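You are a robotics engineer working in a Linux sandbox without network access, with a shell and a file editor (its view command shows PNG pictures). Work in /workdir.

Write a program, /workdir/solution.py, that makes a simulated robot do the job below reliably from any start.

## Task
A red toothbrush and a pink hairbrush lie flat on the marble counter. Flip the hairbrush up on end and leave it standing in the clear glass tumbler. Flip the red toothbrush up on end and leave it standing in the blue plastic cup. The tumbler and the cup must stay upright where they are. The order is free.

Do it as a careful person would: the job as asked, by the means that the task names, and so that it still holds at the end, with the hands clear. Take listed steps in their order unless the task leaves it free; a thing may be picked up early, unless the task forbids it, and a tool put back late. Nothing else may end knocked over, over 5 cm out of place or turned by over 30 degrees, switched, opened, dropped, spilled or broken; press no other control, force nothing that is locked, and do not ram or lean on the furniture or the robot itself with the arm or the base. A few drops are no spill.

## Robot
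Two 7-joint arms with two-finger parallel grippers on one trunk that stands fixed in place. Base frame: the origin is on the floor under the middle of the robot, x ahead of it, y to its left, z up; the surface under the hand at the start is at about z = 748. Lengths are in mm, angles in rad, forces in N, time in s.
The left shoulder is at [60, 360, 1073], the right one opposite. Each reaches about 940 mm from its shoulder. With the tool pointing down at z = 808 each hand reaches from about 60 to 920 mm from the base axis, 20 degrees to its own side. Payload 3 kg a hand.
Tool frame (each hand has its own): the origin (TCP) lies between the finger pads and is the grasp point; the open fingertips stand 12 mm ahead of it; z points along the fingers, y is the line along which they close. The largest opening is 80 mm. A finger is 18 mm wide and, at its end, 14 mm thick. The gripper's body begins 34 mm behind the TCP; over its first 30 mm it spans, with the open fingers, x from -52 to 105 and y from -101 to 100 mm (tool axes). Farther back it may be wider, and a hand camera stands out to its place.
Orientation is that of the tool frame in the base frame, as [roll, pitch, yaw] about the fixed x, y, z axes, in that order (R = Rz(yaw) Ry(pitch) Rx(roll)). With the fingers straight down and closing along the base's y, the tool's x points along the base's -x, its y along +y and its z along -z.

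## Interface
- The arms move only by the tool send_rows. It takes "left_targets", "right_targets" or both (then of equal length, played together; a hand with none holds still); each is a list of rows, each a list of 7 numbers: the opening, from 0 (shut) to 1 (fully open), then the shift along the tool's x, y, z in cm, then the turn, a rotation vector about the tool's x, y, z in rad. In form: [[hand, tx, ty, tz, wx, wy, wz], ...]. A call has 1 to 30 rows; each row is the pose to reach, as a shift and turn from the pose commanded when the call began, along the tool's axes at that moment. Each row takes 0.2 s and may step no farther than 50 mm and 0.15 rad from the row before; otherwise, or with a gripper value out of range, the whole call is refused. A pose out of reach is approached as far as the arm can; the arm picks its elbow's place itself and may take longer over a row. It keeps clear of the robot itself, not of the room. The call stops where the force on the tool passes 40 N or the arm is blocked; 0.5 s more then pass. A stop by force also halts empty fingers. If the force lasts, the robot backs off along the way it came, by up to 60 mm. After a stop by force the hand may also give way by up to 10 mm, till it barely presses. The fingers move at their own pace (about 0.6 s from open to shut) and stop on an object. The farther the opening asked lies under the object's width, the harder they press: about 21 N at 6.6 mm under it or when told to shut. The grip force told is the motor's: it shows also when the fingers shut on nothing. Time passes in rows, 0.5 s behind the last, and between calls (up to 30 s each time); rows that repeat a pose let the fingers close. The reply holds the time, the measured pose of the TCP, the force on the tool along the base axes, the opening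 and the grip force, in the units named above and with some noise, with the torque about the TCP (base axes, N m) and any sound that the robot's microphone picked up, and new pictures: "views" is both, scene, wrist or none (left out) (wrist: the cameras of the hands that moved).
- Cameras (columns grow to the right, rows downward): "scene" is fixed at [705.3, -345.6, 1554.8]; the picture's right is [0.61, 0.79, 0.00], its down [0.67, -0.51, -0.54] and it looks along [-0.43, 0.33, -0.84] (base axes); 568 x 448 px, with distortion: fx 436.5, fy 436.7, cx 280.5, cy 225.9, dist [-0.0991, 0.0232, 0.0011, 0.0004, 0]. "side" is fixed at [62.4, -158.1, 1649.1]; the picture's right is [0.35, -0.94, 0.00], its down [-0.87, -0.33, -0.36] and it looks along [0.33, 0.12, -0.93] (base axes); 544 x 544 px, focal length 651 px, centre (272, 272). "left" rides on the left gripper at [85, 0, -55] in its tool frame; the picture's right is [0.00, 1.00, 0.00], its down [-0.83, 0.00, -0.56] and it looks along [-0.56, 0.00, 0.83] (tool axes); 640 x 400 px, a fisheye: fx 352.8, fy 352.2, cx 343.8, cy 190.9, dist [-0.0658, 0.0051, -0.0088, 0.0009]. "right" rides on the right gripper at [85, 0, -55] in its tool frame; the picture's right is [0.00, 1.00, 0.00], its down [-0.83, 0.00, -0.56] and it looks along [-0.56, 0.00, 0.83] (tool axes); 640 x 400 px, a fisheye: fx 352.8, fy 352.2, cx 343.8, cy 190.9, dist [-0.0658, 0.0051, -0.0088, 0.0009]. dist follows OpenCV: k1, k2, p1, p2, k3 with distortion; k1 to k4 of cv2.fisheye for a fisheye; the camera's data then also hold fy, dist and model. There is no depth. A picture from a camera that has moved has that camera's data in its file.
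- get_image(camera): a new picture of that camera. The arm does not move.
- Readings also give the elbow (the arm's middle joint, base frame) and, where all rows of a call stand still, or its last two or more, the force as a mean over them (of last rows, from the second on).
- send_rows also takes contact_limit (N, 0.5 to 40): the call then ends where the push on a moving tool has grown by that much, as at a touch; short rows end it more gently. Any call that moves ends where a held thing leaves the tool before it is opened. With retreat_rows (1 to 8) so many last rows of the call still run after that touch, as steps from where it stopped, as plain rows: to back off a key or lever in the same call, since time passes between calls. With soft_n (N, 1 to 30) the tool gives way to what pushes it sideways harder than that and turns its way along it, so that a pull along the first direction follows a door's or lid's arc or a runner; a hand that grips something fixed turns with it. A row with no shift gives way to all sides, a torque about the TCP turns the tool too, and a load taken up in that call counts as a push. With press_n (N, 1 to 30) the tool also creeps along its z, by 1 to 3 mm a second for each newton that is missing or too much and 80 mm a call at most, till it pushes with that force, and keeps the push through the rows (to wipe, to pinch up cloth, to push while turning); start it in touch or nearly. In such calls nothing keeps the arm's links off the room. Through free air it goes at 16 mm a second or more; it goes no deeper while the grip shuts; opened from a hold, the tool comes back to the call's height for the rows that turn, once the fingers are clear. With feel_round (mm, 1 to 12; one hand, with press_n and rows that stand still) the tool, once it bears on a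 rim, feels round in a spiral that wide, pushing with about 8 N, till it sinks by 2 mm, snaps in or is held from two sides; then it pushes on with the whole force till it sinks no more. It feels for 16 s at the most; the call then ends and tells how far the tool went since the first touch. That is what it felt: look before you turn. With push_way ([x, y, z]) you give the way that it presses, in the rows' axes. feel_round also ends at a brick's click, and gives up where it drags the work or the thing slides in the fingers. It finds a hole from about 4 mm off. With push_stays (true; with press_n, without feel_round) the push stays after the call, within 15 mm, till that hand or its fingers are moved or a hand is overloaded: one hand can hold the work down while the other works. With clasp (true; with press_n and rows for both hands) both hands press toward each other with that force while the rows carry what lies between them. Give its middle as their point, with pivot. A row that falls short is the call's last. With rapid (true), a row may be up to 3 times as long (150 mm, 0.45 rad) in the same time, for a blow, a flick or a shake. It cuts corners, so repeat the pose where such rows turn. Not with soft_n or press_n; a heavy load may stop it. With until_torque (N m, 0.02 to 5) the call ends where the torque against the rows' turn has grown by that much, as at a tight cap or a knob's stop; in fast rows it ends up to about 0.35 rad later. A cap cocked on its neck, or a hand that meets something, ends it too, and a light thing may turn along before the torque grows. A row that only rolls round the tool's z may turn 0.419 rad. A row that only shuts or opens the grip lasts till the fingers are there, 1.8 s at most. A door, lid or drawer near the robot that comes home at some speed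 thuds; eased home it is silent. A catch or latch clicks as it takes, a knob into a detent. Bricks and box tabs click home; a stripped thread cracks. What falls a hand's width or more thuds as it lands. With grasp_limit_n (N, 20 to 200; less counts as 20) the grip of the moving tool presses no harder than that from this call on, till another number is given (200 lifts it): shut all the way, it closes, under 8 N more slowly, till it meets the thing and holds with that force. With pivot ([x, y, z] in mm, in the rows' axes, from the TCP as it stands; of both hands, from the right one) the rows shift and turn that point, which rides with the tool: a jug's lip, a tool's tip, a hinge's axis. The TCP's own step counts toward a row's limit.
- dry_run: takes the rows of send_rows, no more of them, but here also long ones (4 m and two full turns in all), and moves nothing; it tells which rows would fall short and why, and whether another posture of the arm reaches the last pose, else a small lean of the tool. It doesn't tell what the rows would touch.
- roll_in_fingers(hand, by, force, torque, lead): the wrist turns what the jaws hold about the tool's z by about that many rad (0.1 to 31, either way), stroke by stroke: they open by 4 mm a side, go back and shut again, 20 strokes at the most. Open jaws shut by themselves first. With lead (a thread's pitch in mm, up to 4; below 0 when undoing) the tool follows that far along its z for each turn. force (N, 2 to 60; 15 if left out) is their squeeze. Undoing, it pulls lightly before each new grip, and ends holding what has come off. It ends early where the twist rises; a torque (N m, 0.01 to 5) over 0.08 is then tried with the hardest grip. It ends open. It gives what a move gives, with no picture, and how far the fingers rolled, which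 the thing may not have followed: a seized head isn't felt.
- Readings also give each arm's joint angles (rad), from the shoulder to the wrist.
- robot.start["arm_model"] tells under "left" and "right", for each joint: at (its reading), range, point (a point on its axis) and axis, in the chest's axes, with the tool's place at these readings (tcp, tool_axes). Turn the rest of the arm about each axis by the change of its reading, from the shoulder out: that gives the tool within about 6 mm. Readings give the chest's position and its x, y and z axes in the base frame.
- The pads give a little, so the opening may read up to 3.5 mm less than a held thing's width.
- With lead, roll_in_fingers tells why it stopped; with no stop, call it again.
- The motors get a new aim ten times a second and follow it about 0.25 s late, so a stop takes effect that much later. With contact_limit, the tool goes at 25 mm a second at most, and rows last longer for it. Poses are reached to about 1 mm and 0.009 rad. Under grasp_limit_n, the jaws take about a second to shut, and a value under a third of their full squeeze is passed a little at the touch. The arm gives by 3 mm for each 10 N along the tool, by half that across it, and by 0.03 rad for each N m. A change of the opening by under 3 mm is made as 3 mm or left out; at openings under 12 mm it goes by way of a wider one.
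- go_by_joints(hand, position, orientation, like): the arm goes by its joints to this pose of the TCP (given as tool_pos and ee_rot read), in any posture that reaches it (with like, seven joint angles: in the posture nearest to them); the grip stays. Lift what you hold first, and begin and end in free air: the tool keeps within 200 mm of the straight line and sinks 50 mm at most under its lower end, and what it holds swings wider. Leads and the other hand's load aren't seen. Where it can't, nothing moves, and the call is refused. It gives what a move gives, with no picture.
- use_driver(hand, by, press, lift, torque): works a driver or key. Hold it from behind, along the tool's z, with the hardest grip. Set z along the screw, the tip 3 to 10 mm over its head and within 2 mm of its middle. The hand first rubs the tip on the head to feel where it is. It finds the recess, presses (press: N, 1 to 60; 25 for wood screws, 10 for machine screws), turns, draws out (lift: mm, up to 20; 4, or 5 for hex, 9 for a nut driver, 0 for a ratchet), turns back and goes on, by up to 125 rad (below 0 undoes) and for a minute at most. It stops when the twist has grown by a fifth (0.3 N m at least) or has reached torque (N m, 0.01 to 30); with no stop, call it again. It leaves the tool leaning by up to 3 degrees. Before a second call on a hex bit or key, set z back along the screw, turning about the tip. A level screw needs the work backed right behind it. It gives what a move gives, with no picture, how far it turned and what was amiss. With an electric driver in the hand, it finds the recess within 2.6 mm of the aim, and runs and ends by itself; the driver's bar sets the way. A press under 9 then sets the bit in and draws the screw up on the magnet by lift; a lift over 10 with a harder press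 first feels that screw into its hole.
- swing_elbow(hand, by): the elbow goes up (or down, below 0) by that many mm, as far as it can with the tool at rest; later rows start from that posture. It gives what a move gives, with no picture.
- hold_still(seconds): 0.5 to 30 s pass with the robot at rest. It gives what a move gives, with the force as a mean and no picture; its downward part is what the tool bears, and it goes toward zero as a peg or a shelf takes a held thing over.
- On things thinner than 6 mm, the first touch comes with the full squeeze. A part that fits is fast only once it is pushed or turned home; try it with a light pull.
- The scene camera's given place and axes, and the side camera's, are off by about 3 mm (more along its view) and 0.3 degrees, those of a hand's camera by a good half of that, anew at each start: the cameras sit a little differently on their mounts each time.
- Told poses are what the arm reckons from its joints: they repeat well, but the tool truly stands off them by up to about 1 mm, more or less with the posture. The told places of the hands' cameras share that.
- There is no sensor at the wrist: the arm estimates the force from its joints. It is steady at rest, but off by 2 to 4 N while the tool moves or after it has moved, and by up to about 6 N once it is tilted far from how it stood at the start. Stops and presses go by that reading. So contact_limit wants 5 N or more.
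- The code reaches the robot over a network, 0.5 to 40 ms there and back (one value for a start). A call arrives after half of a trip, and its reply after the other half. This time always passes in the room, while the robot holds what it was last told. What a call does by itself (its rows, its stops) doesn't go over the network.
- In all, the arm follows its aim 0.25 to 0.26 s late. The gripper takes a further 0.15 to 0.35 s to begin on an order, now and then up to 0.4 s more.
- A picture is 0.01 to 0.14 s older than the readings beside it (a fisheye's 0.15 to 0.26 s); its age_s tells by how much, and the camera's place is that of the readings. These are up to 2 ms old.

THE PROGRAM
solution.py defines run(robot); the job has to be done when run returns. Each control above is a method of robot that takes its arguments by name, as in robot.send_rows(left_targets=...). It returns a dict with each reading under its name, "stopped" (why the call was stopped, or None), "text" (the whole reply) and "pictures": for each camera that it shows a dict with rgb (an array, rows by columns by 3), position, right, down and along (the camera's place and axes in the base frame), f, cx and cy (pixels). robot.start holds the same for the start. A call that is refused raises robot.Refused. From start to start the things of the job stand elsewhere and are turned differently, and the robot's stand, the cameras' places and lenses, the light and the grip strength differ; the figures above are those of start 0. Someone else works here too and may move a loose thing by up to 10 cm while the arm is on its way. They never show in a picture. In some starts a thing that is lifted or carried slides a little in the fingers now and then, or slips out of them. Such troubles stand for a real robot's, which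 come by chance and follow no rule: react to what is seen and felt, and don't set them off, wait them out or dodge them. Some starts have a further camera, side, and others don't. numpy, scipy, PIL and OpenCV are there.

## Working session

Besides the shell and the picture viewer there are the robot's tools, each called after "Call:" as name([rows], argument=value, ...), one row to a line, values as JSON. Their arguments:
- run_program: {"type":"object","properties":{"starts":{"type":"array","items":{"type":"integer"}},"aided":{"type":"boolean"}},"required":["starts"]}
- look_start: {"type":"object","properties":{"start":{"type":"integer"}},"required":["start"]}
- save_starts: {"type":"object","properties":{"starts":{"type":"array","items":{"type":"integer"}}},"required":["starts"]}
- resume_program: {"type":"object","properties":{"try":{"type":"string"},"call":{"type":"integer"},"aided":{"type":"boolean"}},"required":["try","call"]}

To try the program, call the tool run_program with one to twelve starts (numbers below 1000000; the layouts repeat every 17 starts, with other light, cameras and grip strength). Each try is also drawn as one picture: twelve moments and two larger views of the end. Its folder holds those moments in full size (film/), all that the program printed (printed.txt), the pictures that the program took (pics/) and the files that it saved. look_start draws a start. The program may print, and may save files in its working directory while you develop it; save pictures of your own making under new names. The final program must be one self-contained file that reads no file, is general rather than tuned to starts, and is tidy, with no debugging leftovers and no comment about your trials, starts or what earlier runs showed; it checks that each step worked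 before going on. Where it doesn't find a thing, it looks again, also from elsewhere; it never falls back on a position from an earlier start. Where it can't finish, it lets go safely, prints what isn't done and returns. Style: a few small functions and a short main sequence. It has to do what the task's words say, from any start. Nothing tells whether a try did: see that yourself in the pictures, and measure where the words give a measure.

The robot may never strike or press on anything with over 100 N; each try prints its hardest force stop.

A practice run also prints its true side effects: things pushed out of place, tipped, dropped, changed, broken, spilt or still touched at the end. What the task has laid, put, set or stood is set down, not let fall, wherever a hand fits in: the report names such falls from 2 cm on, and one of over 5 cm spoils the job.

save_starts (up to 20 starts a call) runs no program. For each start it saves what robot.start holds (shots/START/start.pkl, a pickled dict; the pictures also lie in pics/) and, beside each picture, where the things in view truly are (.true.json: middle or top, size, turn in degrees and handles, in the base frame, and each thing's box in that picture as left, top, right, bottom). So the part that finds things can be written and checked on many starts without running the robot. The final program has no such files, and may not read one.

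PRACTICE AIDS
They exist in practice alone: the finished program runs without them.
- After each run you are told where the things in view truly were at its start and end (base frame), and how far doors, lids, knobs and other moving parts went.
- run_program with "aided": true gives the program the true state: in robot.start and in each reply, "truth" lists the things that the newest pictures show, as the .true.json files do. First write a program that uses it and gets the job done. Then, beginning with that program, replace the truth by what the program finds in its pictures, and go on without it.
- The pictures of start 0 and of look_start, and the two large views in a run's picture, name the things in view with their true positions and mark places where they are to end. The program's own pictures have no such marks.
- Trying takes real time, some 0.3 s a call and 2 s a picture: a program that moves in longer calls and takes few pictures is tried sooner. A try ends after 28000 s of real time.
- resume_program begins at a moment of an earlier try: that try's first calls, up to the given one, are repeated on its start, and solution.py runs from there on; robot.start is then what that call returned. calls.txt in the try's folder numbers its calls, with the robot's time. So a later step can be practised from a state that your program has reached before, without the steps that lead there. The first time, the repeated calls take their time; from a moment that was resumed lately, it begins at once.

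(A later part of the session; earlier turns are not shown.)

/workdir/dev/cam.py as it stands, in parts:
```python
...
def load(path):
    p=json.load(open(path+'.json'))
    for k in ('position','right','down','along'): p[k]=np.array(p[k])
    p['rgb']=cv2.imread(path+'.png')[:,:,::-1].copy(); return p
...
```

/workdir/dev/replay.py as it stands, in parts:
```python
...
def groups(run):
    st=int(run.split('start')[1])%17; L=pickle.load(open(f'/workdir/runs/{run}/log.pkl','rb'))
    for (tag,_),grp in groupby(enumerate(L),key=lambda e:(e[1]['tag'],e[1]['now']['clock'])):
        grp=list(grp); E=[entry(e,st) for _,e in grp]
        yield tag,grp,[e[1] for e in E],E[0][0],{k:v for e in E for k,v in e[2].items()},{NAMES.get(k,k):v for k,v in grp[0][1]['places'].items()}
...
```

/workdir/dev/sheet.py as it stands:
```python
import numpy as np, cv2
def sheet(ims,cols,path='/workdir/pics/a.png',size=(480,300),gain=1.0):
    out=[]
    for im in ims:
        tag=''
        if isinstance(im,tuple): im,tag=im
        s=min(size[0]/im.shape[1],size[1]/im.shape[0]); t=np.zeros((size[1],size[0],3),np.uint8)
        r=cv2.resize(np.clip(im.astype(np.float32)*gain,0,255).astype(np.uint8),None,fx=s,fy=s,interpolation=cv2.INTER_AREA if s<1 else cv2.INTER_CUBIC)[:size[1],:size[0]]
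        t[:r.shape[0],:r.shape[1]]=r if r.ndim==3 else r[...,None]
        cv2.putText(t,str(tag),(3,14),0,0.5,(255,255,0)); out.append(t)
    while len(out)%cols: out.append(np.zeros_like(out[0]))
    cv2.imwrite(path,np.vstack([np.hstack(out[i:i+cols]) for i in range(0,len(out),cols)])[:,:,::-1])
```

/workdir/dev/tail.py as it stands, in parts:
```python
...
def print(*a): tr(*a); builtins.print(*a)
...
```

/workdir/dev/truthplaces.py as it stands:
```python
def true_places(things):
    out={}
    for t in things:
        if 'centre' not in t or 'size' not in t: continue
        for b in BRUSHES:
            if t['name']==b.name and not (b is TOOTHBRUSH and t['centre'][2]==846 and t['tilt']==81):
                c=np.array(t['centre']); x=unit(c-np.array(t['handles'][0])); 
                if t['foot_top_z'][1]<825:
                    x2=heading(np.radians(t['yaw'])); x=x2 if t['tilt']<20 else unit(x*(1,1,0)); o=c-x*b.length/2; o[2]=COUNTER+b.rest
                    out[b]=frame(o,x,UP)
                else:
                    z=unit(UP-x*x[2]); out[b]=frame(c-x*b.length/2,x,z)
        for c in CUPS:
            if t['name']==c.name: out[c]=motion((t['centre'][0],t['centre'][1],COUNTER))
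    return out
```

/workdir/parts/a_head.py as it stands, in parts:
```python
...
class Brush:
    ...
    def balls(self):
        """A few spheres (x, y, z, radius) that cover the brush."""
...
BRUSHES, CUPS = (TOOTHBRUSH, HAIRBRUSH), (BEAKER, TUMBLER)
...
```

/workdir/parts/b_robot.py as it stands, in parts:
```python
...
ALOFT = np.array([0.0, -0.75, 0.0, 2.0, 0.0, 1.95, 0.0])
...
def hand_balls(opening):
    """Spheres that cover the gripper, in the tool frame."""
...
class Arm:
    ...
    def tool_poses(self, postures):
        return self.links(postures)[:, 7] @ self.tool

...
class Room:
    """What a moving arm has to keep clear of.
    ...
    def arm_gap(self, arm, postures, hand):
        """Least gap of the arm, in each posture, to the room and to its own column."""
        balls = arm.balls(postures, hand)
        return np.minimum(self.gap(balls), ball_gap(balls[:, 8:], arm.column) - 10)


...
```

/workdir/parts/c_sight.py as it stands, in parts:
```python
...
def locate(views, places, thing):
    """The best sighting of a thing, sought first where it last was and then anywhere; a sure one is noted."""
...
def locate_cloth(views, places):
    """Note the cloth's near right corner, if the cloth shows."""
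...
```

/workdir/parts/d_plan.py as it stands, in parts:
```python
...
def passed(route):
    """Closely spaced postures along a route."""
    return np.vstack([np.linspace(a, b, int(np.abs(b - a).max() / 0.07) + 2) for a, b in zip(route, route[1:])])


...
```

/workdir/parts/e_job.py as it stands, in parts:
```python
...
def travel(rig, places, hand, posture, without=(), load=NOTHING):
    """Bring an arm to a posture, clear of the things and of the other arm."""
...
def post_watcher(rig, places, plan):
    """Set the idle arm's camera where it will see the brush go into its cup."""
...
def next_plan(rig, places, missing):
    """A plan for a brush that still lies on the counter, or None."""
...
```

```bash
cd /workdir && cat parts/e_job.py; cat dev/tail.py; cat build.sh
```

```text
# ---------------------------------------------------------------- the job

ROUNDS = 24
FIXED_CAMERAS = ("scene", "side")
LOOKOUTS = [(400, -200), (400, 200), (650, -350), (650, 100), (450, 550), (250, 0)]


def look(rig, cameras):
    """New views from those of the cameras that there are."""
    screens = np.vstack([MAST] + [rig.body(hand) for hand in OTHER])
    return [View(rig.robot.get_image(camera=camera)["pictures"][camera], screens)
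            for camera in cameras if camera in rig.robot.start["pictures"]]


def travel(rig, places, hand, posture, without=(), load=NOTHING):
    """Bring an arm to a posture, clear of the things and of the other arm."""
    room = Room(places, without, rig.body(OTHER[hand], pad=ARM_GAP - 5))
    shape = np.vstack([hand_balls(rig.width(hand)), load])
    route = find_route(rig.arms[hand], room, rig.posture(hand), posture, shape, tries=40)
    if route is None:
        raise Setback(f"no free way was found for the {hand} arm")
    rig.swing(hand, route)


def park(rig, places):
    """Raise both arms to their own sides, where their cameras overlook the counter."""
    for hand in ("left", "right", "left"):
        try:
            travel(rig, places, hand, PARKED)
        except Setback:
            travel(rig, places, OTHER[hand], ALOFT)
            travel(rig, places, hand, PARKED)
    for hand in OTHER:
        if rig.opening[hand] < FULL_OPENING:
            rig.grip(hand, FULL_OPENING)


def peer(rig, places, spot):
    """A view of a spot on the counter from the nearer hand, if it can get one."""
    hand = "left" if spot[1] > 0 else "right"
    room = Room(places, extra=rig.body(OTHER[hand], pad=ARM_GAP))
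    posture = plan_look(rig.arms[hand], room, PARKED, np.array([[*spot[:2], COUNTER + 50]]))
    if posture is None:
        return []
    travel(rig, places, hand, posture)
    views = look(rig, (hand,))
    park(rig, places)
    return views


def survey(rig, places):
    """Find all things anew, with closer looks at doubtful ones and then all over; returns those not found."""
    park(rig, places)
    views = look(rig, (*OTHER, *FIXED_CAMERAS))
    if CLOTH not in places:
        locate_cloth(views, places)
    sightings = {thing: locate(views, places, thing) for thing in CUPS + BRUSHES}
    missing = [thing for thing, sighting in sightings.items() if not sighting.sure]
    for spot in [ends(thing, sightings[thing].pose).mean(0) for thing in missing] + LOOKOUTS:
        if missing:
            views += peer(rig, places, spot)
            missing = [thing for thing in missing if not locate(views, places, thing).sure]
    return missing


def post_watcher(rig, places, plan):
    """Set the idle arm's camera where it will see the brush go into its cup."""
    hand, brush = OTHER[plan.hand], plan.brush
    hover = entry_poses(brush, places[brush.cup], plan.toward)[0]
    targets = np.vstack([carried(hover, np.outer(np.linspace(0, 180, 6), (1, 0, 0))),
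                         carried(places[brush.cup], ring(brush.cup.rim, brush.cup.height, 35)[:, :3])])
    room = Room(places, extra=thinned(rig.body(plan.hand, plan.sweep, pad=ARM_GAP + 10)))
    screens = np.vstack([rig.body(plan.hand, plan.carry[-1]), screens_of(places, brush.cup)])
    posture = plan_look(rig.arms[hand], room, ALOFT, targets, screens, heading(plan.toward + np.pi / 2))
    if posture is not None:
        travel(rig, places, hand, posture)


def aim(rig, places, plan, least):
    """Look from the hand, or in glare from elsewhere, and correct a grasp that is off by at least so much."""
    brush = plan.brush
    for cameras in ((plan.hand,), (OTHER[plan.hand], *FIXED_CAMERAS)):
        sighting = settle(look(rig, cameras), brush, places[brush], screens_of(places, brush))
        if sighting.match > 0.2:
            break
    error = apart(brush, sighting.pose, places[brush])
    if sighting.match < 0.2 or error > 20:
        raise Setback(f"the {brush.name} no longer lies where it did")
    if sighting.match > GOOD_MATCH[brush] and error > least:
        places[brush], plan.grasp = sighting.pose, sighting.pose @ np.linalg.inv(plan.hold)


def descend(rig, plan, height):
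    """Go gently to a height over the grasp; a touch at the very end is eased off."""
    goal = raised(plan.grasp, height)
    if not rig.slide(plan.hand, goal, step=8, contact_limit=10):
        if np.linalg.norm(step_between(rig.pose(plan.hand), goal)[0]) > 4:
            raise Setback(f"the way down to the {plan.brush.name} was blocked")
        rig.slide(plan.hand, raised(rig.pose(plan.hand), 1))


def pick(rig, places, plan):
    """Come down on the brush, looking at it twice on the way, and grip it."""
    hand, brush = plan.hand, plan.brush
    for least in (0, 11):
        aim(rig, places, plan, least)
        descend(rig, plan, brush.clearance)
    descend(rig, plan, 0)
    rig.grip(hand, 0)
    width = 2 * brush.half_size(np.linalg.inv(plan.hold)[0, 3])[0]
    if not rig.holds(hand) or abs(rig.width(hand) - width) > 4 + 0.1 * width:
        rig.grip(hand, brush.opening)
        raise Setback(f"the fingers missed the {brush.name}")


def carry(rig, plan, pose, **options):
    """Move the held brush straight to a tool pose; tell how far short it stopped."""
    rig.slide(plan.hand, pose, **options)
    if not rig.holds(plan.hand):
        raise Setback(f"the {plan.brush.name} slipped out of the fingers")
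    return np.linalg.norm(step_between(rig.pose(plan.hand), pose)[0])


def watch(rig, places, plan, least):
    """Look where the cup stands, and correct the hold where the brush has slid by at least so much."""
    brush, tool = plan.brush, rig.pose(plan.hand)
    near, around = look(rig, (plan.hand,)), look(rig, (OTHER[plan.hand], *FIXED_CAMERAS))
    places[brush] = tool @ plan.hold
    if not locate(around, places, brush.cup).sure:
        raise Setback(f"the {brush.cup.name} could not be made out")
    held = find_held(near + around, brush, tool, plan.hold, screens_of(places, brush))
    if not held.sure:
        raise Setback(f"the {brush.name} could not be made out in the fingers")
    if apart(brush, held.pose, places[brush]) > least:
        places[brush], plan.hold = held.pose, np.linalg.inv(tool) @ held.pose


def insert(rig, places, plan):
    """Lower the held brush into its cup, looking twice on the way; tell whether it reached the bottom."""
    hand, brush = plan.hand, plan.brush
    shape = hand_balls(brush.opening) - (0, 0, 0, MIN_GAP - 1)
    for stage, least in ((0, 0), (2, 20)):
        watch(rig, places, plan, least)
        poses = entry_poses(brush, places[brush.cup], plan.toward)
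        tools = poses @ np.linalg.inv(plan.hold)
        room = Room(places, [brush], rig.body(OTHER[hand]))
        _, cost = follow(rig.arms[hand], room, rig.posture(hand)[None], tools[None, stage:], shape)
        if np.isinf(cost[0]) or apart(brush, places[brush], poses[stage // 2]) > 30:
            return False
        if any(carry(rig, plan, tool, contact_limit=8) > 10 for tool in tools[stage:stage + 2]):
            return False
    places[brush] = rig.pose(hand) @ plan.hold
    return True


def lift_clear(rig, plan):
    """Raise the held brush till its lower end is higher than the cups."""
    tool = rig.pose(plan.hand)
    lowest = ends(plan.brush, tool @ plan.hold)[:, 2].min()
    carry(rig, plan, raised(tool, max(COUNTER + BEAKER.height + 25 - lowest, 0)))


def stand(rig, places, plan):
    """Turn the held brush up on end and set it into its cup."""
    hand, brush = plan.hand, plan.brush
    carry(rig, plan, raised(plan.grasp, HOVER))
    for _ in range(4):
        rig.swing(hand, plan.carry)
        if insert(rig, places, plan):
            return
        lift_clear(rig, plan)
        entry = plan_entry(rig.arms[hand], places, brush, plan.hold, rig.posture(hand), rig.body(OTHER[hand], pad=ARM_GAP - 10))
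        if entry is None:
            break
        _, plan.goal, plan.carry, _ = entry
    raise Setback(f"the {brush.name} did not go into the {brush.cup.name}")


def shift(rig, places, plan):
    """Lay the held brush down a little aside."""
    poses = shift_poses(plan.grasp, plan.goal @ np.linalg.inv(plan.hold))
    for pose in poses[[0, 3]]:
        carry(rig, plan, pose)
    carry(rig, plan, poses[4], contact_limit=10, step=6)
    places[plan.brush] = plan.goal


def lay_back(rig, places, plan):
    """Lay the held brush down where it was taken from, or failing that under the hand."""
    try:
        lift_clear(rig, plan)
        travel(rig, places, plan.hand, plan.above, [plan.brush], placed(plan.hold, plan.brush.balls))
        target = plan.grasp
    except Setback:
        target = raised(rig.pose(plan.hand), plan.grasp[2, 3] - rig.pose(plan.hand)[2, 3])
    if rig.holds(plan.hand):
        rig.slide(plan.hand, target, contact_limit=10)


def let_go(rig, places, plan):
    """Open the fingers and draw the hand away."""
    hand, brush = plan.hand, plan.brush
    rig.grip(hand, brush.opening)
    tool, room = rig.pose(hand), Room(places, [brush], rig.body(OTHER[hand]))
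    for poses in (exit_poses(tool), raised(tool, 100)[None], raised(tool, 50)[None]):
        _, cost = follow(rig.arms[hand], room, rig.posture(hand)[None], poses[None], hand_balls(brush.opening))
        if np.isfinite(cost[0]):
            for pose in poses:
                rig.slide(hand, pose)
            return


def carry_out(rig, places, plan):
    """Pick a brush and put it; whatever happens, end with the hand empty."""
    rig.arms[plan.hand].tried.append(plan.grasp)
    rig.grip(plan.hand, plan.brush.opening)
    travel(rig, places, OTHER[plan.hand], ALOFT)
    travel(rig, places, plan.hand, plan.above)
    if plan.carry:
        post_watcher(rig, places, plan)
    try:
        pick(rig, places, plan)
        (stand if plan.carry else shift)(rig, places, plan)
    except Setback as setback:
        print(f"Setback: {setback}.")
        if rig.holds(plan.hand):
            lay_back(rig, places, plan)
    let_go(rig, places, plan)
    locate(look(rig, OTHER), places, plan.brush)


def next_plan(rig, places, missing):
    """A plan for a brush that still lies on the counter, or None."""
    lying = [brush for brush in BRUSHES
             if brush not in missing and brush.cup not in missing and not upright(places[brush])]
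    for planner, brush in product((plan_standing, plan_shift), lying):
        plan = planner(rig, places, brush)
        if plan:
            return plan
    return None


def run(robot):
    rig, places, undone = Rig(robot), {}, BRUSHES
    for remaining in range(ROUNDS, -1, -1):
        try:
            missing = survey(rig, places)
            undone = [b for b in BRUSHES if b in missing or b.cup in missing or not stands(places, b)]
            plan = next_plan(rig, places, missing) if remaining else None
            if plan is None:
                break
            carry_out(rig, places, plan)
        except Setback as setback:
            print(f"Setback: {setback}.")
    for brush in BRUSHES:
        print(f"Not done: the {brush.name} was not seen standing in the {brush.cup.name}." if brush in undone
              else f"Done: the {brush.name} stands in the {brush.cup.name}.")


# ---- dev logging
import pickle, builtins, time as _time, traceback
np.set_printoptions(precision=2,suppress=True,linewidth=200)
LOG=[]; GJ=[]; _tr=open('trace.txt','w'); G={}
def tr(*a): builtins.print('%6.1f'%G['rig'].now['clock'] if 'rig' in G else '',*a,file=_tr,flush=True)
def print(*a): tr(*a); builtins.print(*a)
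class Proxy:
    def __init__(s,r): s.r=r; s.start=r.start; s.Refused=r.Refused
    def get_image(s,camera):
        r=s.r.get_image(camera=camera); G.setdefault('truth',{}).update(true_places(r.get('truth',[])))
        LOG.append(dict(tag=G.get('tag'),cam=camera,pic=r['pictures'][camera],truth=r.get('truth'),now={k:v for k,v in G['rig'].now.items() if k not in('pictures','truth','text')},places={getattr(k,'name',k):v for k,v in G.get('places',{}).items()}))
        return r
    def __getattr__(s,n):
        def call(**k):
            before=G['rig'].now
            try: r=getattr(s.r,n)(**k)
            except s.Refused as e: tr('   refused',n,str(e)[:150]); raise
            if r['stopped']: tr('   stopped',n,r['stopped'][:110])
            if 'like' in k:
                dq=np.abs(np.array(before[k['hand']+'_joint angles'])-k['like']).max(); GJ.append((dq,r['clock']-before['clock'],r['text'][:160]))
            if 'like' in k and np.abs(np.array(r[k['hand']+'_joint angles'])-k['like']).max()>0.12: tr('   posture off',np.array(r[k['hand']+'_joint angles'])-k['like'])
            return r
        return call
_Rig=Rig
class Rig(_Rig):
    def __init__(s,r): super().__init__(r); G['rig']=s
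def _wrap(name):
    f=globals()[name]
    def g(*a,**k):
        G['tag']=name; t=_time.process_time()
        if len(a)>1 and isinstance(a[1],dict): G['places']=a[1]
        r=f(*a,**k)
        if name=='next_plan' and r:
            H=np.linalg.inv(r.hold); tr('PLAN',r.brush.name,r.hand,'stand' if r.carry else 'shift','cost %.1f d %.0f tilt %.0f side %d toward %.0f cpu %.1f'%(r.cost,H[0,3],np.degrees(np.arcsin(-H[0,2])),np.sign(H[0,0]),np.degrees(r.toward),_time.process_time()-t))
        elif name=='post_watcher': h=OTHER[a[2].hand]; tr(' watcher at',((a[0].pose(h)@CAMERA)[:3,3]-a[1][a[2].brush.cup][:3,3]).round(),'cpu %.1f'%(_time.process_time()-t))
        elif name in('pick','insert','lay_back','shift'): tr(' '+name,r,'w',a[0].width(a[2].hand))
        elif name=='survey': tr('SURVEY missing',[x.name for x in r],'cpu %.1f'%(_time.process_time()-t))
        return r
    globals()[name]=g
for _n in('survey','next_plan','post_watcher','pick','insert','shift','lay_back','let_go'): _wrap(_n)
def _err(t,p):
    q=G.get('truth',{}).get(t)
    if q is None: return ''
    return 'err %s'%((p[:2,3]-q[:2,3]) if t in CUPS else (ends(t,p)-ends(t,q)).ravel()).round()
_settle=settle
def settle(*a):
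    r=_settle(*a); G['S'].append(r)
    if G['tag']=='pick': tr('   aim m%.2f d%.0f'%(r.match,apart(a[1],a[2],r.pose)),_err(a[1],r.pose))
    return r
_locate=locate
def locate(views,places,t):
    G['S']=[]; old=places.get(t); r=_locate(views,places,t); b=max(G['S'],key=lambda s:s.evidence)
    tr('  ',G['tag'],t.name[:5],'OK' if r.sure else 'NO','n%d m%.2f e%.2f'%(len(G['S']),b.match,b.evidence),b.pose[:3,3].round(),b.pose[:3,0] if t in BRUSHES else '','d%.0f'%apart(t,old,b.pose) if old is not None else '',_err(t,b.pose))
    return r
_held=find_held
def find_held(views,t,tool,hold,screens):
    b=_held(views,t,tool,hold,screens); s,w=step_between(hold,np.linalg.inv(tool)@b.pose)
    tr('   held m%.2f e%.2f'%(b.match,b.evidence),'butt',s.round(1),'deg',np.degrees(w).round(1),_err(t,b.pose))
    LOG[-1].update(hold=hold,held=b.pose)
    return b
_run=run
def run(robot):
    try: _run(Proxy(robot))
    except Exception: tr(traceback.format_exc()); raise
    finally: pickle.dump(LOG,open('log.pkl','wb')); pickle.dump(GJ,open('gj.pkl','wb'))
#!/bin/bash
cd /workdir; cat parts/*.py > solution.py
[ "$1" = dev ] && { echo; echo; cat dev/truthplaces.py dev/tail.py; } >> solution.py
python -m py_compile solution.py && wc -l solution.py
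```

```bash
cd /workdir && grep -v '  survey' runs/021_start61/trace.txt | head -50; ls runs/021_start61 runs/021_start61/film; cat dev/replay.py dev/load.py dev/truthplaces.py
```

```text
  14.4 SURVEY missing [] cpu 7.5
  14.4 PLAN toothbrush left stand cost 10.8 d 141 tilt 8 side -1 toward -144 cpu 3.8
  32.8  watcher at [ 196. -346.  373.] cpu 0.3
  32.8    aim m0.90 d2 err [ 1. -3.  0. -2. -0.  0.]
  37.4    aim m0.92 d1 err [ 0. -3.  0. -2. -1.  0.]
  42.3  pick None w 7.6
  49.4    insert plast OK n1 m0.89 e0.21 [ 435. -157.  748.]  d5 err [3. 1.]
  49.4    held m0.67 e0.31 butt [-0.5 -0.1 -4.4] deg [-0.1 -2.1 -0. ] err [  8.   7.  -1. -11. -10.  -1.]
  55.0    insert plast OK n1 m0.90 e0.20 [ 434. -156.  748.]  d4 err [2. 2.]
  55.0    held m0.61 e0.22 butt [ 0.5  0.9 -1.7] deg [ 1.8 -1.2 -0.3] err [ 8.  7. -2. -9. -9. -3.]
  59.0  insert True w 7.3
  64.6    let_go tooth OK n8 m0.52 e0.07 [ 459. -150.  754.] [-0.44 -0.22  0.87] d28 err [ 13.  -4.   4. -10.  -6.  -6.]
  79.3 SURVEY missing [] cpu 3.0
  79.3 PLAN hairbrush right stand cost 7.6 d 168 tilt -0 side 1 toward 162 cpu 4.1
  97.2  watcher at [193. 346. 365.] cpu 0.2
  97.2    aim m0.93 d3 err [-2. -4.  0. -2. -5.  0.]
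 101.0    aim m0.00 d0 err [ -10.  -93.    0.    2. -110.    0.]
 101.0    aim m0.00 d0 err [ -10.  -93.    0.    2. -110.    0.]
 101.0 Setback: the hairbrush no longer lies where it did.
 106.9    let_go hairb OK n9 m0.88 e0.59 [548. 411. 757.] [-0.84 -0.54  0.  ] d105 err [ 0. -5.  0. -0. -4.  0.]
 116.7 SURVEY missing [] cpu 3.3
 116.7 PLAN hairbrush right stand cost 7.2 d 168 tilt -0 side 1 toward 162 cpu 4.1
 135.5  watcher at [ -5. 531. 436.] cpu 0.2
 135.5    aim m0.93 d4 err [-2. -4.  0. -2. -5.  0.]
 139.4    aim m0.83 d3 err [-4. -7.  0. -4. -6.  0.]
 145.7  pick None w 67.2
 148.2    stopped go_by_joints stopped (right hand): the held thing left the tool; the commanded pose is now the measured one
 148.2    posture off [ 0.26  0.16 -0.02 -0.16 -0.46 -0.4  -0.11]
 149.9 Setback: the right arm was stopped: stopped (right hand): the held thing left the tool; the commanded pose is now the measured one.
 151.3  lay_back None w 0.0
 155.6    let_go hairb OK n9 m0.41 e0.13 [430. 286. 757.] [-0.92  0.4   0.  ] d172 err [-85.  47.   0. -84.  50.   0.]
 164.6 SURVEY missing [] cpu 5.8
 164.6 PLAN hairbrush right stand cost 11.9 d 134 tilt -8 side 1 toward 180 cpu 1.3
 181.9  watcher at [-217.  368.  578.] cpu 0.2
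 181.9    aim m0.39 d13 err [-90.  31.   0. -70.  69.   0.]
 185.8    aim m0.36 d12 err [-83.  29.   0. -63.  66.   0.]
 186.8    stopped send_rows stopped in row 7 (right hand): the force on the tool changed by as much as was asked; the commanded pose now l
 189.3 Setback: the way down to the hairbrush was blocked.
 194.7    let_go hairb OK n9 m0.43 e0.13 [434. 269. 757.] [-0.83  0.56  0.  ] d16 err [-85.  36.   0. -68.  67.   0.]
 194.7    refused go_by_joints it found no way there; nothing moved
 197.7    refused go_by_joints it found no way there; nothing moved
 198.6    refused go_by_joints it found no way there; nothing moved
 206.7 SURVEY missing [] cpu 5.7
 206.7 PLAN hairbrush right stand cost 11.8 d 136 tilt -0 side 1 toward 180 cpu 1.7
 223.2  watcher at [-218.  367.  579.] cpu 0.2
 223.2    aim m0.40 d13 err [-86.  35.   0. -65.  71.   0.]
 227.1    aim m0.40 d8 err [-81.  39.   0. -65.  66.   0.]
 230.7 Setback: the way down to the hairbrush was blocked.
 236.3    let_go hairb OK n9 m0.41 e0.10 [443. 267. 757.] [-0.8   0.61  0.  ] d24 err [-87.  38.   0. -62.  78.   0.]
 236.3    refused go_by_joints it found no way there; nothing moved
runs/021_start61:
calls.txt
film
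film.png
gj.pkl
log.pkl
pics
printed.txt
solution.py
trace.txt

runs/021_start61/film:
00_0s.png
01_68s.png
02_113s.png
03_207s.png
04_306s.png
05_482s.png
06_568s.png
07_725s.png
08_831s.png
09_1000s.png
10_1100s.png
11_1207s.png
exec(open('/workdir/dev/load.py').read())
from itertools import groupby
def err(t,p,pl): return '' if t not in pl else ((p[:2,3]-pl[t][:2,3]) if t in CUPS else (ends(t,p)-ends(t,pl[t])).ravel()).round()
def groups(run):
    st=int(run.split('start')[1])%17; L=pickle.load(open(f'/workdir/runs/{run}/log.pkl','rb'))
    for (tag,_),grp in groupby(enumerate(L),key=lambda e:(e[1]['tag'],e[1]['now']['clock'])):
        grp=list(grp); E=[entry(e,st) for _,e in grp]
        yield tag,grp,[e[1] for e in E],E[0][0],{k:v for e in E for k,v in e[2].items()},{NAMES.get(k,k):v for k,v in grp[0][1]['places'].items()}
if __name__=='__main__':
  for run in sys.argv[2:]:
    out=[]
    for tag,grp,views,rig,pl,places in groups(run):
        if tag not in sys.argv[1]: continue
        if tag=='pick':
            h=grp[0][1]['cam']; b=TOOTHBRUSH if rig.width(h)<50 else HAIRBRUSH
            if b.name[0].upper() not in sys.argv[1]: continue
            s=settle(views,b,places[b],screens_of(places,b)); out.append('p%d %.2f %s'%(grp[0][0],s.match,np.abs(err(b,s.pose,pl)).max() if b in pl else ''))
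        if tag=='insert' and 'hold' in grp[-1][1]:
            e=grp[-1][1]; h=min(OTHER,key=rig.width); b=TOOTHBRUSH if rig.width(h)<30 else HAIRBRUSH; tool=rig.pose(h); places[b]=tool@e['hold']
            if b.name[0].upper() not in sys.argv[1]: continue
            hd=find_held(views,b,tool,e['hold'],screens_of(places,b))
            out.append('i%d %.2f %s'%(grp[0][0],hd.match,err(b,hd.pose,pl)[:3] if b in pl else ''))
    print(run,' | '.join(out),flush=True)
import sys,pickle,json,time,glob,os
sys.path.insert(0,'/workdir/dev')
from sheet import sheet
exec(''.join(open(f).read() for f in sorted(glob.glob('/workdir/parts/*.py'))+['/workdir/dev/truthplaces.py']))
np.set_printoptions(precision=2,suppress=True,linewidth=200)
class R: pass
def shot(i):
    R.start=pickle.load(open(f'/workdir/shots/{i}/start.pkl','rb')); rig=Rig(R)
    return rig,true_places([t for f in glob.glob(f'/workdir/shots/{i}/pics/*.true.json') for t in json.load(open(f))['things']])
def paint(m):
    im=np.zeros(m['red'].shape+(3,),np.float32)
    for k,c in dict(white=(170,170,170),black=(0,110,0),line=(90,90,0),red=(255,0,0),pink=(255,80,255),blue=(0,60,255)).items():
        im=im*(1-m[k][...,None])+m[k][...,None]*np.array(c)
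    return im
def crop(view,thing,pose,half=70,maps=False,mark=True):
    c=carried(pose,np.array([[getattr(thing,'length',0)/2,0,getattr(thing,'height',0)*0.7]]))
    u,v,ok=view.pixels(c)
    r=max(12,int(half/np.linalg.norm(c-view.origin)*view.picture['f']))
    M=np.array([[120/r,0,120-u[0]*120/r],[0,120/r,120-v[0]*120/r]],np.float32)
    src=paint(view.colours) if maps is True else (np.dstack([view.colours[maps]*255]*3) if maps else np.clip(view.picture['rgb']*1.6,0,255))
    im=cv2.warpAffine(src.astype(np.uint8),M,(240,240),flags=cv2.INTER_CUBIC)
    if mark:
        P,d,w=pattern(thing,pose,view.origin); Q=carried(pose,P); sh=view.shows(Q,reach=d); a,b,_=view.pixels(Q)
        for x,y,k,s in zip(a*M[0,0]+M[0,2],b*M[1,1]+M[1,2],w.T,sh):
            if s and k.max()>0 and 0<=x<240 and 0<=y<240: im[int(y),int(x)]=(0,255,0) if k[0]>0 else (0,255,255)
    return im
NAMES={t.name:t for t in CUPS+BRUSHES}
def entry(e,start=0):
    R.start=pickle.load(open(f'/workdir/shots/{start}/start.pkl','rb')); rig=Rig(R); rig.now=e['now']
    return rig,View(e['pic'],np.vstack([MAST]+[rig.body(h) for h in OTHER])),true_places(e['truth'] or [])
def overlay(view,thing,pose,maps=False,screens=NOTHING,gain=1.7):
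    im=(paint(view.colours) if maps else np.clip(view.picture['rgb']*gain,0,255)).astype(np.uint8).copy()
    P,d,w=pattern(thing,pose,view.origin,2500); Q=carried(pose,P); sh=view.shows(Q,screens,d); a,b,_=view.pixels(Q)
    for x,y,k,s in zip(a,b,w.T,sh):
        if s and k.max()>0: im[int(y):int(y)+2,int(x):int(x)+2]=(0,255,0) if k[0]>0 else (0,255,255)
    return im
def true_places(things):
    out={}
    for t in things:
        if 'centre' not in t or 'size' not in t: continue
        for b in BRUSHES:
            if t['name']==b.name and not (b is TOOTHBRUSH and t['centre'][2]==846 and t['tilt']==81):
                c=np.array(t['centre']); x=unit(c-np.array(t['handles'][0])); 
                if t['foot_top_z'][1]<825:
                    x2=heading(np.radians(t['yaw'])); x=x2 if t['tilt']<20 else unit(x*(1,1,0)); o=c-x*b.length/2; o[2]=COUNTER+b.rest
                    out[b]=frame(o,x,UP)
                else:
                    z=unit(UP-x*x[2]); out[b]=frame(c-x*b.length/2,x,z)
        for c in CUPS:
            if t['name']==c.name: out[c]=motion((t['centre'][0],t['centre'][1],COUNTER))
    return out
```

```bash
cd /workdir && head -24 runs/021_start57/trace.txt; head -30 runs/021_start57/calls.txt | cut -c1-260; python -c "
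import pickle
for g in pickle.load(open('runs/021_start57/gj.pkl','rb'))[:14]: print(g)"
```

```text
   4.3    survey plast OK n4 m0.72 e0.23 [ 400. -393.  748.]   err [-4. -0.]
   4.3    survey tumbl OK n4 m0.35 e0.05 [ 281. -150.  748.]   
   4.3    survey tooth OK n8 m0.70 e0.31 [409. -71. 753.] [-0.19 -0.98  0.  ]  err [-3.  3.  0. -6.  3.  0.]
   4.3    survey hairb OK n8 m0.81 e0.36 [286. 371. 757.] [ 0.61 -0.79  0.  ]  err [ 0.  2.  0. -1.  1.  0.]
   4.3 SURVEY missing [] cpu 6.6
   4.3 PLAN toothbrush left stand cost 9.4 d 151 tilt 28 side -1 toward -126 cpu 3.1
  22.2    stopped go_by_joints stopped (right hand): the arm was blocked (forearm on something outside); the commanded pose is now the measur
  22.2    posture off [ 0.47  0.48 -0.21 -0.14 -0.26 -0.14  0.04]
  24.2 Setback: the right arm was stopped: stopped (right hand): the arm was blocked (forearm on something outside); the commanded pose is now the measured one.
  33.6    survey plast OK n1 m0.79 e0.27 [ 402. -393.  748.]  d2 err [-2. -0.]
  33.6    survey tumbl OK n1 m0.42 e0.09 [ 284. -150.  748.]  d2 
  33.6    survey tooth OK n2 m0.83 e0.40 [411. -71. 753.] [-0.19 -0.98  0.  ] d2 err [-2.  2.  0. -4.  3.  0.]
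  33.6    survey hairb OK n2 m0.80 e0.36 [286. 371. 757.] [ 0.62 -0.79  0.  ] d1 err [0. 2. 0. 0. 2. 0.]
  33.6 SURVEY missing [] cpu 1.3
  33.6 PLAN toothbrush left stand cost 9.9 d 151 tilt 28 side 1 toward -90 cpu 3.5
  50.7  watcher at [-318.   -5.  480.] cpu 0.2
  50.7    aim m0.94 d2 err [-2.  1.  0. -3.  1.  0.]
  55.4    aim m0.89 d4 err [-3. -3.  0. -3. -3.  0.]
  60.0  pick None w 8.9
  66.8    insert plast OK n1 m0.85 e0.22 [ 404. -389.  748.]  d6 err [-0.  4.]
  66.8    held m0.51 e0.26 butt [ 0.4 -4.5  1.7] deg [-2.4  0.8  1.4] err [ -6.   7.   1.  -1. -14.  -1.]
  72.3    insert plast OK n1 m0.82 e0.19 [ 404. -389.  748.]  d5 err [-0.  4.]
  72.3    held m0.49 e0.21 butt [ 0.5 -2.6  1.2] deg [-1.6  0.9  0.6] err [-11.  10.   1.   2. -17.  -0.]
  77.1  insert True w 8.9
1 2.7 s go_by_joints
2 4.3 s go_by_joints
3 4.3 s get_image
4 4.4 s get_image
5 4.5 s get_image
6 4.5 s get_image
7 16.1 s send_rows
8 17.5 s go_by_joints
9 20.2 s go_by_joints
10 22.2 s go_by_joints
11 24.2 s go_by_joints
12 27.0 s go_by_joints
13 29.0 s go_by_joints
14 30.7 s go_by_joints
15 33.6 s send_rows
16 33.6 s get_image
17 33.7 s get_image
18 33.7 s get_image
19 33.8 s get_image
20 40.3 s send_rows
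21 41.6 s go_by_joints
22 43.8 s go_by_joints
23 46.2 s go_by_joints
24 48.4 s go_by_joints
25 50.7 s go_by_joints
26 50.7 s get_image
27 55.4 s send_rows
28 55.4 s get_image
29 56.4 s send_rows
30 58.1 s send_rows
(np.float64(1.183), 2.7, 'clock: 2.7\nleft_tool_pos: [355.9, 360.1, 1216.5]\nleft_ee_rot: [-3.141, -0.108, -3.142]\nleft_ft_force: [-0.4, -0.6, -0.4]\nleft_moment: [0.01, -0.21, 0.22]\nleft_w')
(np.float64(0.641), 1.5999999999999996, 'clock: 4.3\nleft_tool_pos: [356.4, 359.9, 1216.6]\nleft_ee_rot: [-3.141, -0.108, -3.142]\nleft_ft_force: [-0.9, -0.8, -0.7]\nleft_moment: [0.08, -0.28, 0.35]\nleft_w')
(np.float64(0.3490000000000002), 1.3999999999999986, 'clock: 17.5\nleft_tool_pos: [356.3, 360.0, 1216.6]\nleft_ee_rot: [3.14, -0.108, -3.142]\nleft_ft_force: [-1.2, -0.9, -0.6]\nleft_moment: [0.07, -0.23, 0.23]\nleft_wi')
(np.float64(0.7913541224328582), 2.6999999999999993, 'clock: 20.2\nleft_tool_pos: [507.7, 103.0, 1137.2]\nleft_ee_rot: [2.998, -0.323, 2.3]\nleft_ft_force: [1.2, 0.4, -1.4]\nleft_moment: [-0.07, 0.02, 0.21]\nleft_width:')
(np.float64(0.7957082448657163), 2.0, 'clock: 22.2\nleft_tool_pos: [380.3, -218.3, 883.0]\nleft_ee_rot: [-3.14, -0.489, 1.379]\nleft_ft_force: [0.9, -0.7, -1.0]\nleft_moment: [0.02, 0.03, 0.25]\nleft_widt')
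(np.float64(0.716546639477242), 2.0, 'clock: 24.2\nleft_tool_pos: [380.8, -217.3, 883.1]\nleft_ee_rot: [-3.14, -0.487, 1.381]\nleft_ft_force: [0.4, -1.1, -1.0]\nleft_moment: [0.11, -0.16, 0.12]\nleft_wid')
(np.float64(0.7915), 2.8000000000000007, 'clock: 27.0\nleft_tool_pos: [507.8, 101.7, 1135.8]\nleft_ee_rot: [3.0, -0.328, 2.298]\nleft_ft_force: [0.3, 1.0, -0.8]\nleft_moment: [-0.04, 0.19, 0.14]\nleft_width:')
(np.float64(0.795), 2.0, 'clock: 29.0\nleft_tool_pos: [355.8, 360.2, 1216.0]\nleft_ee_rot: [-3.14, -0.108, 3.14]\nleft_ft_force: [1.2, -0.4, -0.2]\nleft_moment: [-0.12, -0.07, -0.1]\nleft_wid')
(np.float64(0.7), 1.6999999999999993, 'clock: 30.7\nleft_tool_pos: [356.7, 359.2, 1216.7]\nleft_ee_rot: [-3.14, -0.108, 3.14]\nleft_ft_force: [0.5, -0.2, -0.3]\nleft_moment: [-0.18, -0.06, 0.22]\nleft_wid')
(np.float64(0.3490000000000002), 1.3000000000000043, 'clock: 41.6\nleft_tool_pos: [356.2, 359.9, 1216.8]\nleft_ee_rot: [-3.14, -0.108, 3.14]\nleft_ft_force: [0.2, -1.0, 0.1]\nleft_moment: [-0.1, -0.04, 0.14]\nleft_width')
(np.float64(1.1153229116509311), 2.1999999999999957, 'clock: 43.8\nleft_tool_pos: [477.1, 200.7, 1157.6]\nleft_ee_rot: [-2.925, -0.525, 1.414]\nleft_ft_force: [-0.4, 1.4, -0.2]\nleft_moment: [-0.05, -0.33, 0.08]\nleft_w')
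(np.float64(1.113645823301862), 2.4000000000000057, 'clock: 46.2\nleft_tool_pos: [482.0, -37.7, 1029.0]\nleft_ee_rot: [-2.484, 0.07, -0.248]\nleft_ft_force: [1.1, 0.6, -1.0]\nleft_moment: [0.08, -0.28, 0.36]\nleft_widt')
(np.float64(1.106968734952793), 2.1999999999999957, 'clock: 48.4\nleft_tool_pos: [382.9, -219.1, 883.0]\nleft_ee_rot: [3.14, 0.494, -1.758]\nleft_ft_force: [0.4, 0.8, -0.9]\nleft_moment: [-0.12, -0.16, 0.14]\nleft_widt')
(np.float64(0.8563863225011713), 2.3000000000000043, 'clock: 50.7\nleft_tool_pos: [382.7, -219.0, 883.1]\nleft_ee_rot: [-3.141, 0.494, -1.756]\nleft_ft_force: [0.2, 0.5, -1.6]\nleft_moment: [-0.12, -0.26, 0.11]\nleft_wi')
```

View /workdir/runs/021_start57/film.png

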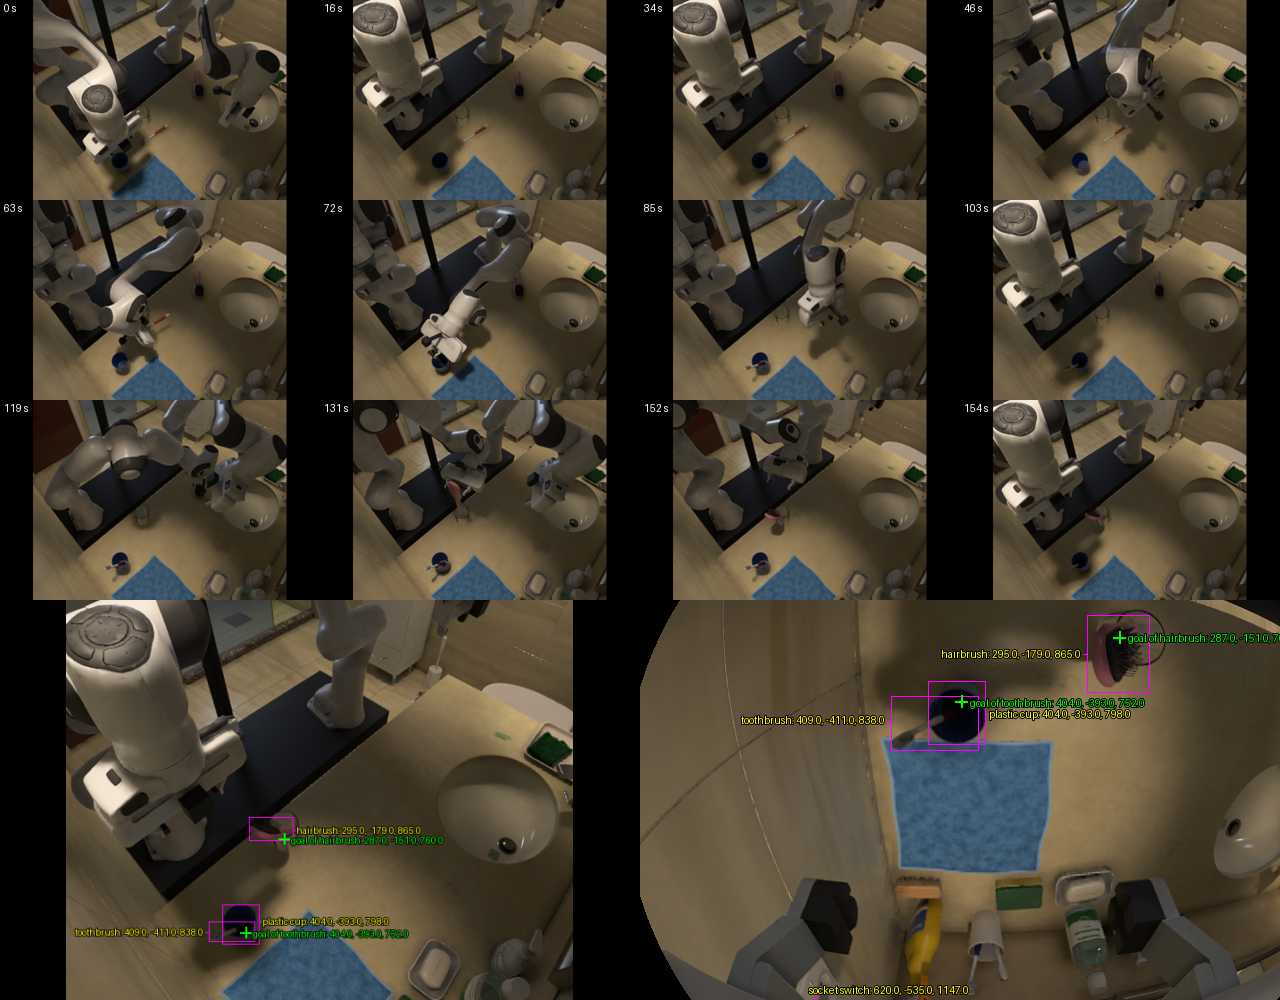

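```bash
cd /workdir && cat runs/021_start57/printed.txt | head -30; export OMP_NUM_THREADS=1 OPENBLAS_NUM_THREADS=1; cat > /tmp/a.py <<'E'
__name__='x'; exec(open('/workdir/dev/replay.py').read())
for tag,grp,views,rig,pl,places in groups('021_start57'):
    break
print({getattr(k,'name',k):v[:3,3] for k,v in pl.items()})
places={}
locate_cloth(views,places)
for t in CUPS+BRUSHES: locate(views,places,t)
print({getattr(k,'name',k):v[:3,3] for k,v in places.items()})
plan=next_plan(rig,places,[])
room=Room(places); print(room.right_limit,room.far_limit)
class Fake:
    Refused=RuntimeError
rig.swing=lambda hand,route: (print(hand,np.array(route)), globals().update(ROUTE=route), rig.now.update({hand+'_joint angles':route[-1]}))
travel(rig,places,'right',ALOFT); travel(rig,places,'left',plan.above); post_watcher(rig,places,plan)
arm=rig.arms['right']
P=passed([ALOFT,*ROUTE])
for p in P:
    b=arm.balls(p[None],hand_balls(80))[0]
    print(p, arm.tool_poses(p[None])[0,:3,3].round(), 'miny',(b[:,1]-b[:,3]).min().round(), (b[:,1]-b[:,3]).argmin(), room.arm_gap(arm,p[None],hand_balls(80)), b[3,:3].round(), b[10,:3].round())
E
python /tmp/a.py
```

```text
Setback: the right arm was stopped: stopped (right hand): the arm was blocked (forearm on something outside); the commanded pose is now the measured one.
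Done: the toothbrush stands in the plastic cup.
Done: the hairbrush stands in the tumbler.
{'hairbrush': array([285.97, 369.2 , 757.  ]), 'toothbrush': array([412.5 , -73.44, 753.  ]), 'plastic cup': array([ 404., -393.,  748.])}
{'cloth': array([ 468., -519.,  748.]), 'plastic cup': array([ 399.68, -393.06,  748.  ]), 'tumbler': array([ 281.43, -149.69,  748.  ]), 'toothbrush': array([409.37, -70.64, 753.  ]), 'hairbrush': array([286.1 , 371.11, 757.  ])}
-525.0 738.0
right [[ 0.   -0.75  0.    2.    0.    1.95  0.  ]]
left [[ 0.98  0.83  0.23  1.29 -0.43  1.48 -0.44]]
right [[-0.07 -1.47  0.31  2.3   0.25  2.11  0.66]]
[ 0.   -0.75  0.    2.    0.    1.95  0.  ] [ 319. -360. 1348.] miny -478.0 4 [47.04] [ -95. -310. 1360.] [ 243. -285. 1560.]
[-0.01 -0.82  0.03  2.03  0.02  1.96  0.06] [ 298. -346. 1352.] miny -474.0 4 [50.53] [-114. -307. 1349.] [ 216. -273. 1562.]
[-0.01 -0.88  0.06  2.05  0.05  1.98  0.12] [ 276. -332. 1353.] miny -471.0 4 [54.27] [-132. -303. 1336.] [ 188. -261. 1562.]
[-0.02 -0.95  0.09  2.08  0.07  1.99  0.18] [ 255. -319. 1354.] miny -467.0 4 [58.25] [-149. -299. 1321.] [ 161. -248. 1559.]
[-0.03 -1.01  0.11  2.11  0.09  2.01  0.24] [ 234. -306. 1352.] miny -463.0 4 [62.47] [-166. -295. 1306.] [ 135. -236. 1555.]
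[-0.03 -1.08  0.14  2.14  0.12  2.02  0.3 ] [ 214. -294. 1349.] miny -458.0 4 [66.89] [-181. -291. 1289.] [ 109. -223. 1549.]
[-0.04 -1.14  0.17  2.16  0.14  2.04  0.36] [ 194. -282. 1344.] miny -453.0 4 [71.51] [-194. -287. 1271.] [  85. -211. 1542.]
[-0.05 -1.21  0.2   2.19  0.16  2.05  0.42] [ 175. -271. 1337.] miny -449.0 4 [76.29] [-207. -282. 1252.] [  61. -198. 1532.]
[-0.05 -1.27  0.23  2.22  0.18  2.07  0.48] [ 158. -260. 1329.] miny -444.0 4 [81.22] [-218. -278. 1233.] [  39. -186. 1521.]
[-0.06 -1.34  0.26  2.25  0.21  2.08  0.54] [ 141. -250. 1320.] miny -439.0 4 [86.26] [-227. -274. 1212.] [  18. -174. 1508.]
[-0.07 -1.4   0.28  2.27  0.23  2.1   0.6 ] [ 125. -240. 1309.] miny -434.0 4 [87.66] [-235. -270. 1191.] [  -1. -162. 1494.]
[-0.07 -1.47  0.31  2.3   0.25  2.11  0.66] [ 111. -231. 1297.] miny -428.0 4 [70.44] [-242. -265. 1169.] [ -19. -151. 1478.]
```

```bash
cd /workdir && export OMP_NUM_THREADS=1 OPENBLAS_NUM_THREADS=1; cat > /tmp/a.py <<'E'
__name__='x'; exec(open('/workdir/dev/replay.py').read())
G=list(groups('021_start57'))
tag,grp,views,rig,pl,places=G[1]
rig=G[0][3]
print({getattr(k,'name',k):v[:3,3] for k,v in places.items()})
plan=next_plan(rig,places,[]); print(plan.cost,np.degrees(plan.toward))
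room=Room(places); print(room.right_limit,room.far_limit)
rig.swing=lambda hand,route: (print(hand,np.array(route)), globals().update(ROUTE=route), rig.now.update({hand+'_joint angles':route[-1]}))
travel(rig,places,'right',ALOFT); travel(rig,places,'left',plan.above); post_watcher(rig,places,plan)
arm=rig.arms['right']
P=passed([ALOFT,*ROUTE])
for p in P:
    b=arm.balls(p[None],hand_balls(80))[0]
    print(p, arm.tool_poses(p[None])[0,:3,3].round(), 'miny',(b[:,1]-b[:,3]).min().round(), (b[:,1]-b[:,3]).argmin(), room.arm_gap(arm,p[None],hand_balls(80)), b[3,:3].round(), b[10,:3].round())
for i in (6,23,40,57):
    if os.path.exists(f'shots/{i}/start.pkl'):
        s=pickle.load(open(f'shots/{i}/start.pkl','rb')); print(i,{k:np.round(v['position']) for k,v in s['pictures'].items()})
print({g[1]['cam']:np.round(g[1]['pic']['position']) for g in G[0][1]})
E
python /tmp/a.py
```

```text
{'cloth': array([ 468., -519.,  748.]), 'plastic cup': array([ 399.68, -393.06,  748.  ]), 'tumbler': array([ 281.43, -149.69,  748.  ]), 'toothbrush': array([409.37, -70.64, 753.  ]), 'hairbrush': array([286.1 , 371.11, 757.  ])}
9.437022068798466 -126.0
-525.0 738.0
right [[ 0.   -0.75  0.    2.    0.    1.95  0.  ]]
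left [[ 0.98  0.83  0.23  1.29 -0.43  1.48 -0.44]]
right [[-0.07 -1.47  0.31  2.3   0.25  2.11  0.66]]
[ 0.   -0.75  0.    2.    0.    1.95  0.  ] [ 319. -360. 1348.] miny -478.0 4 [47.04] [ -95. -310. 1360.] [ 243. -285. 1560.]
[-0.01 -0.82  0.03  2.03  0.02  1.96  0.06] [ 298. -346. 1352.] miny -474.0 4 [50.53] [-114. -307. 1349.] [ 216. -273. 1562.]
[-0.01 -0.88  0.06  2.05  0.05  1.98  0.12] [ 276. -332. 1353.] miny -471.0 4 [54.27] [-132. -303. 1336.] [ 188. -261. 1562.]
[-0.02 -0.95  0.09  2.08  0.07  1.99  0.18] [ 255. -319. 1354.] miny -467.0 4 [58.25] [-149. -299. 1321.] [ 161. -248. 1559.]
[-0.03 -1.01  0.11  2.11  0.09  2.01  0.24] [ 234. -306. 1352.] miny -463.0 4 [62.47] [-166. -295. 1306.] [ 135. -236. 1555.]
[-0.03 -1.08  0.14  2.14  0.12  2.02  0.3 ] [ 214. -294. 1349.] miny -458.0 4 [66.89] [-181. -291. 1289.] [ 109. -223. 1549.]
[-0.04 -1.14  0.17  2.16  0.14  2.04  0.36] [ 194. -282. 1344.] miny -453.0 4 [71.51] [-194. -287. 1271.] [  85. -211. 1542.]
[-0.05 -1.21  0.2   2.19  0.16  2.05  0.42] [ 175. -271. 1337.] miny -449.0 4 [76.29] [-207. -282. 1252.] [  61. -198. 1532.]
[-0.05 -1.27  0.23  2.22  0.18  2.07  0.48] [ 158. -260. 1329.] miny -444.0 4 [81.22] [-218. -278. 1233.] [  39. -186. 1521.]
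[-0.06 -1.34  0.26  2.25  0.21  2.08  0.54] [ 141. -250. 1320.] miny -439.0 4 [86.26] [-227. -274. 1212.] [  18. -174. 1508.]
[-0.07 -1.4   0.28  2.27  0.23  2.1   0.6 ] [ 125. -240. 1309.] miny -434.0 4 [87.66] [-235. -270. 1191.] [  -1. -162. 1494.]
[-0.07 -1.47  0.31  2.3   0.25  2.11  0.66] [ 111. -231. 1297.] miny -428.0 4 [70.44] [-242. -265. 1169.] [ -19. -151. 1478.]
6 {'scene': array([ 343., 1083., 1552.]), 'right': array([ 371., -430., 1131.]), 'left': array([ 427.,   90., 1064.]), 'side': array([ -26.,  -47., 1790.])}
23 {'scene': array([ 532.,  982., 1645.]), 'right': array([ 366., -328., 1035.]), 'left': array([ 566.,  120., 1120.]), 'side': array([ 145.,  135., 1778.])}
40 {'scene': array([ 368.,  744., 1398.]), 'right': array([ 325., -331., 1124.]), 'left': array([ 557.,  115., 1028.]), 'side': array([ 298.,  104., 1806.])}
{'left': array([ 279.,  361., 1280.]), 'right': array([ 278., -360., 1281.]), 'scene': array([ 678., -428., 1639.]), 'side': array([  64., -404., 2066.])}
```

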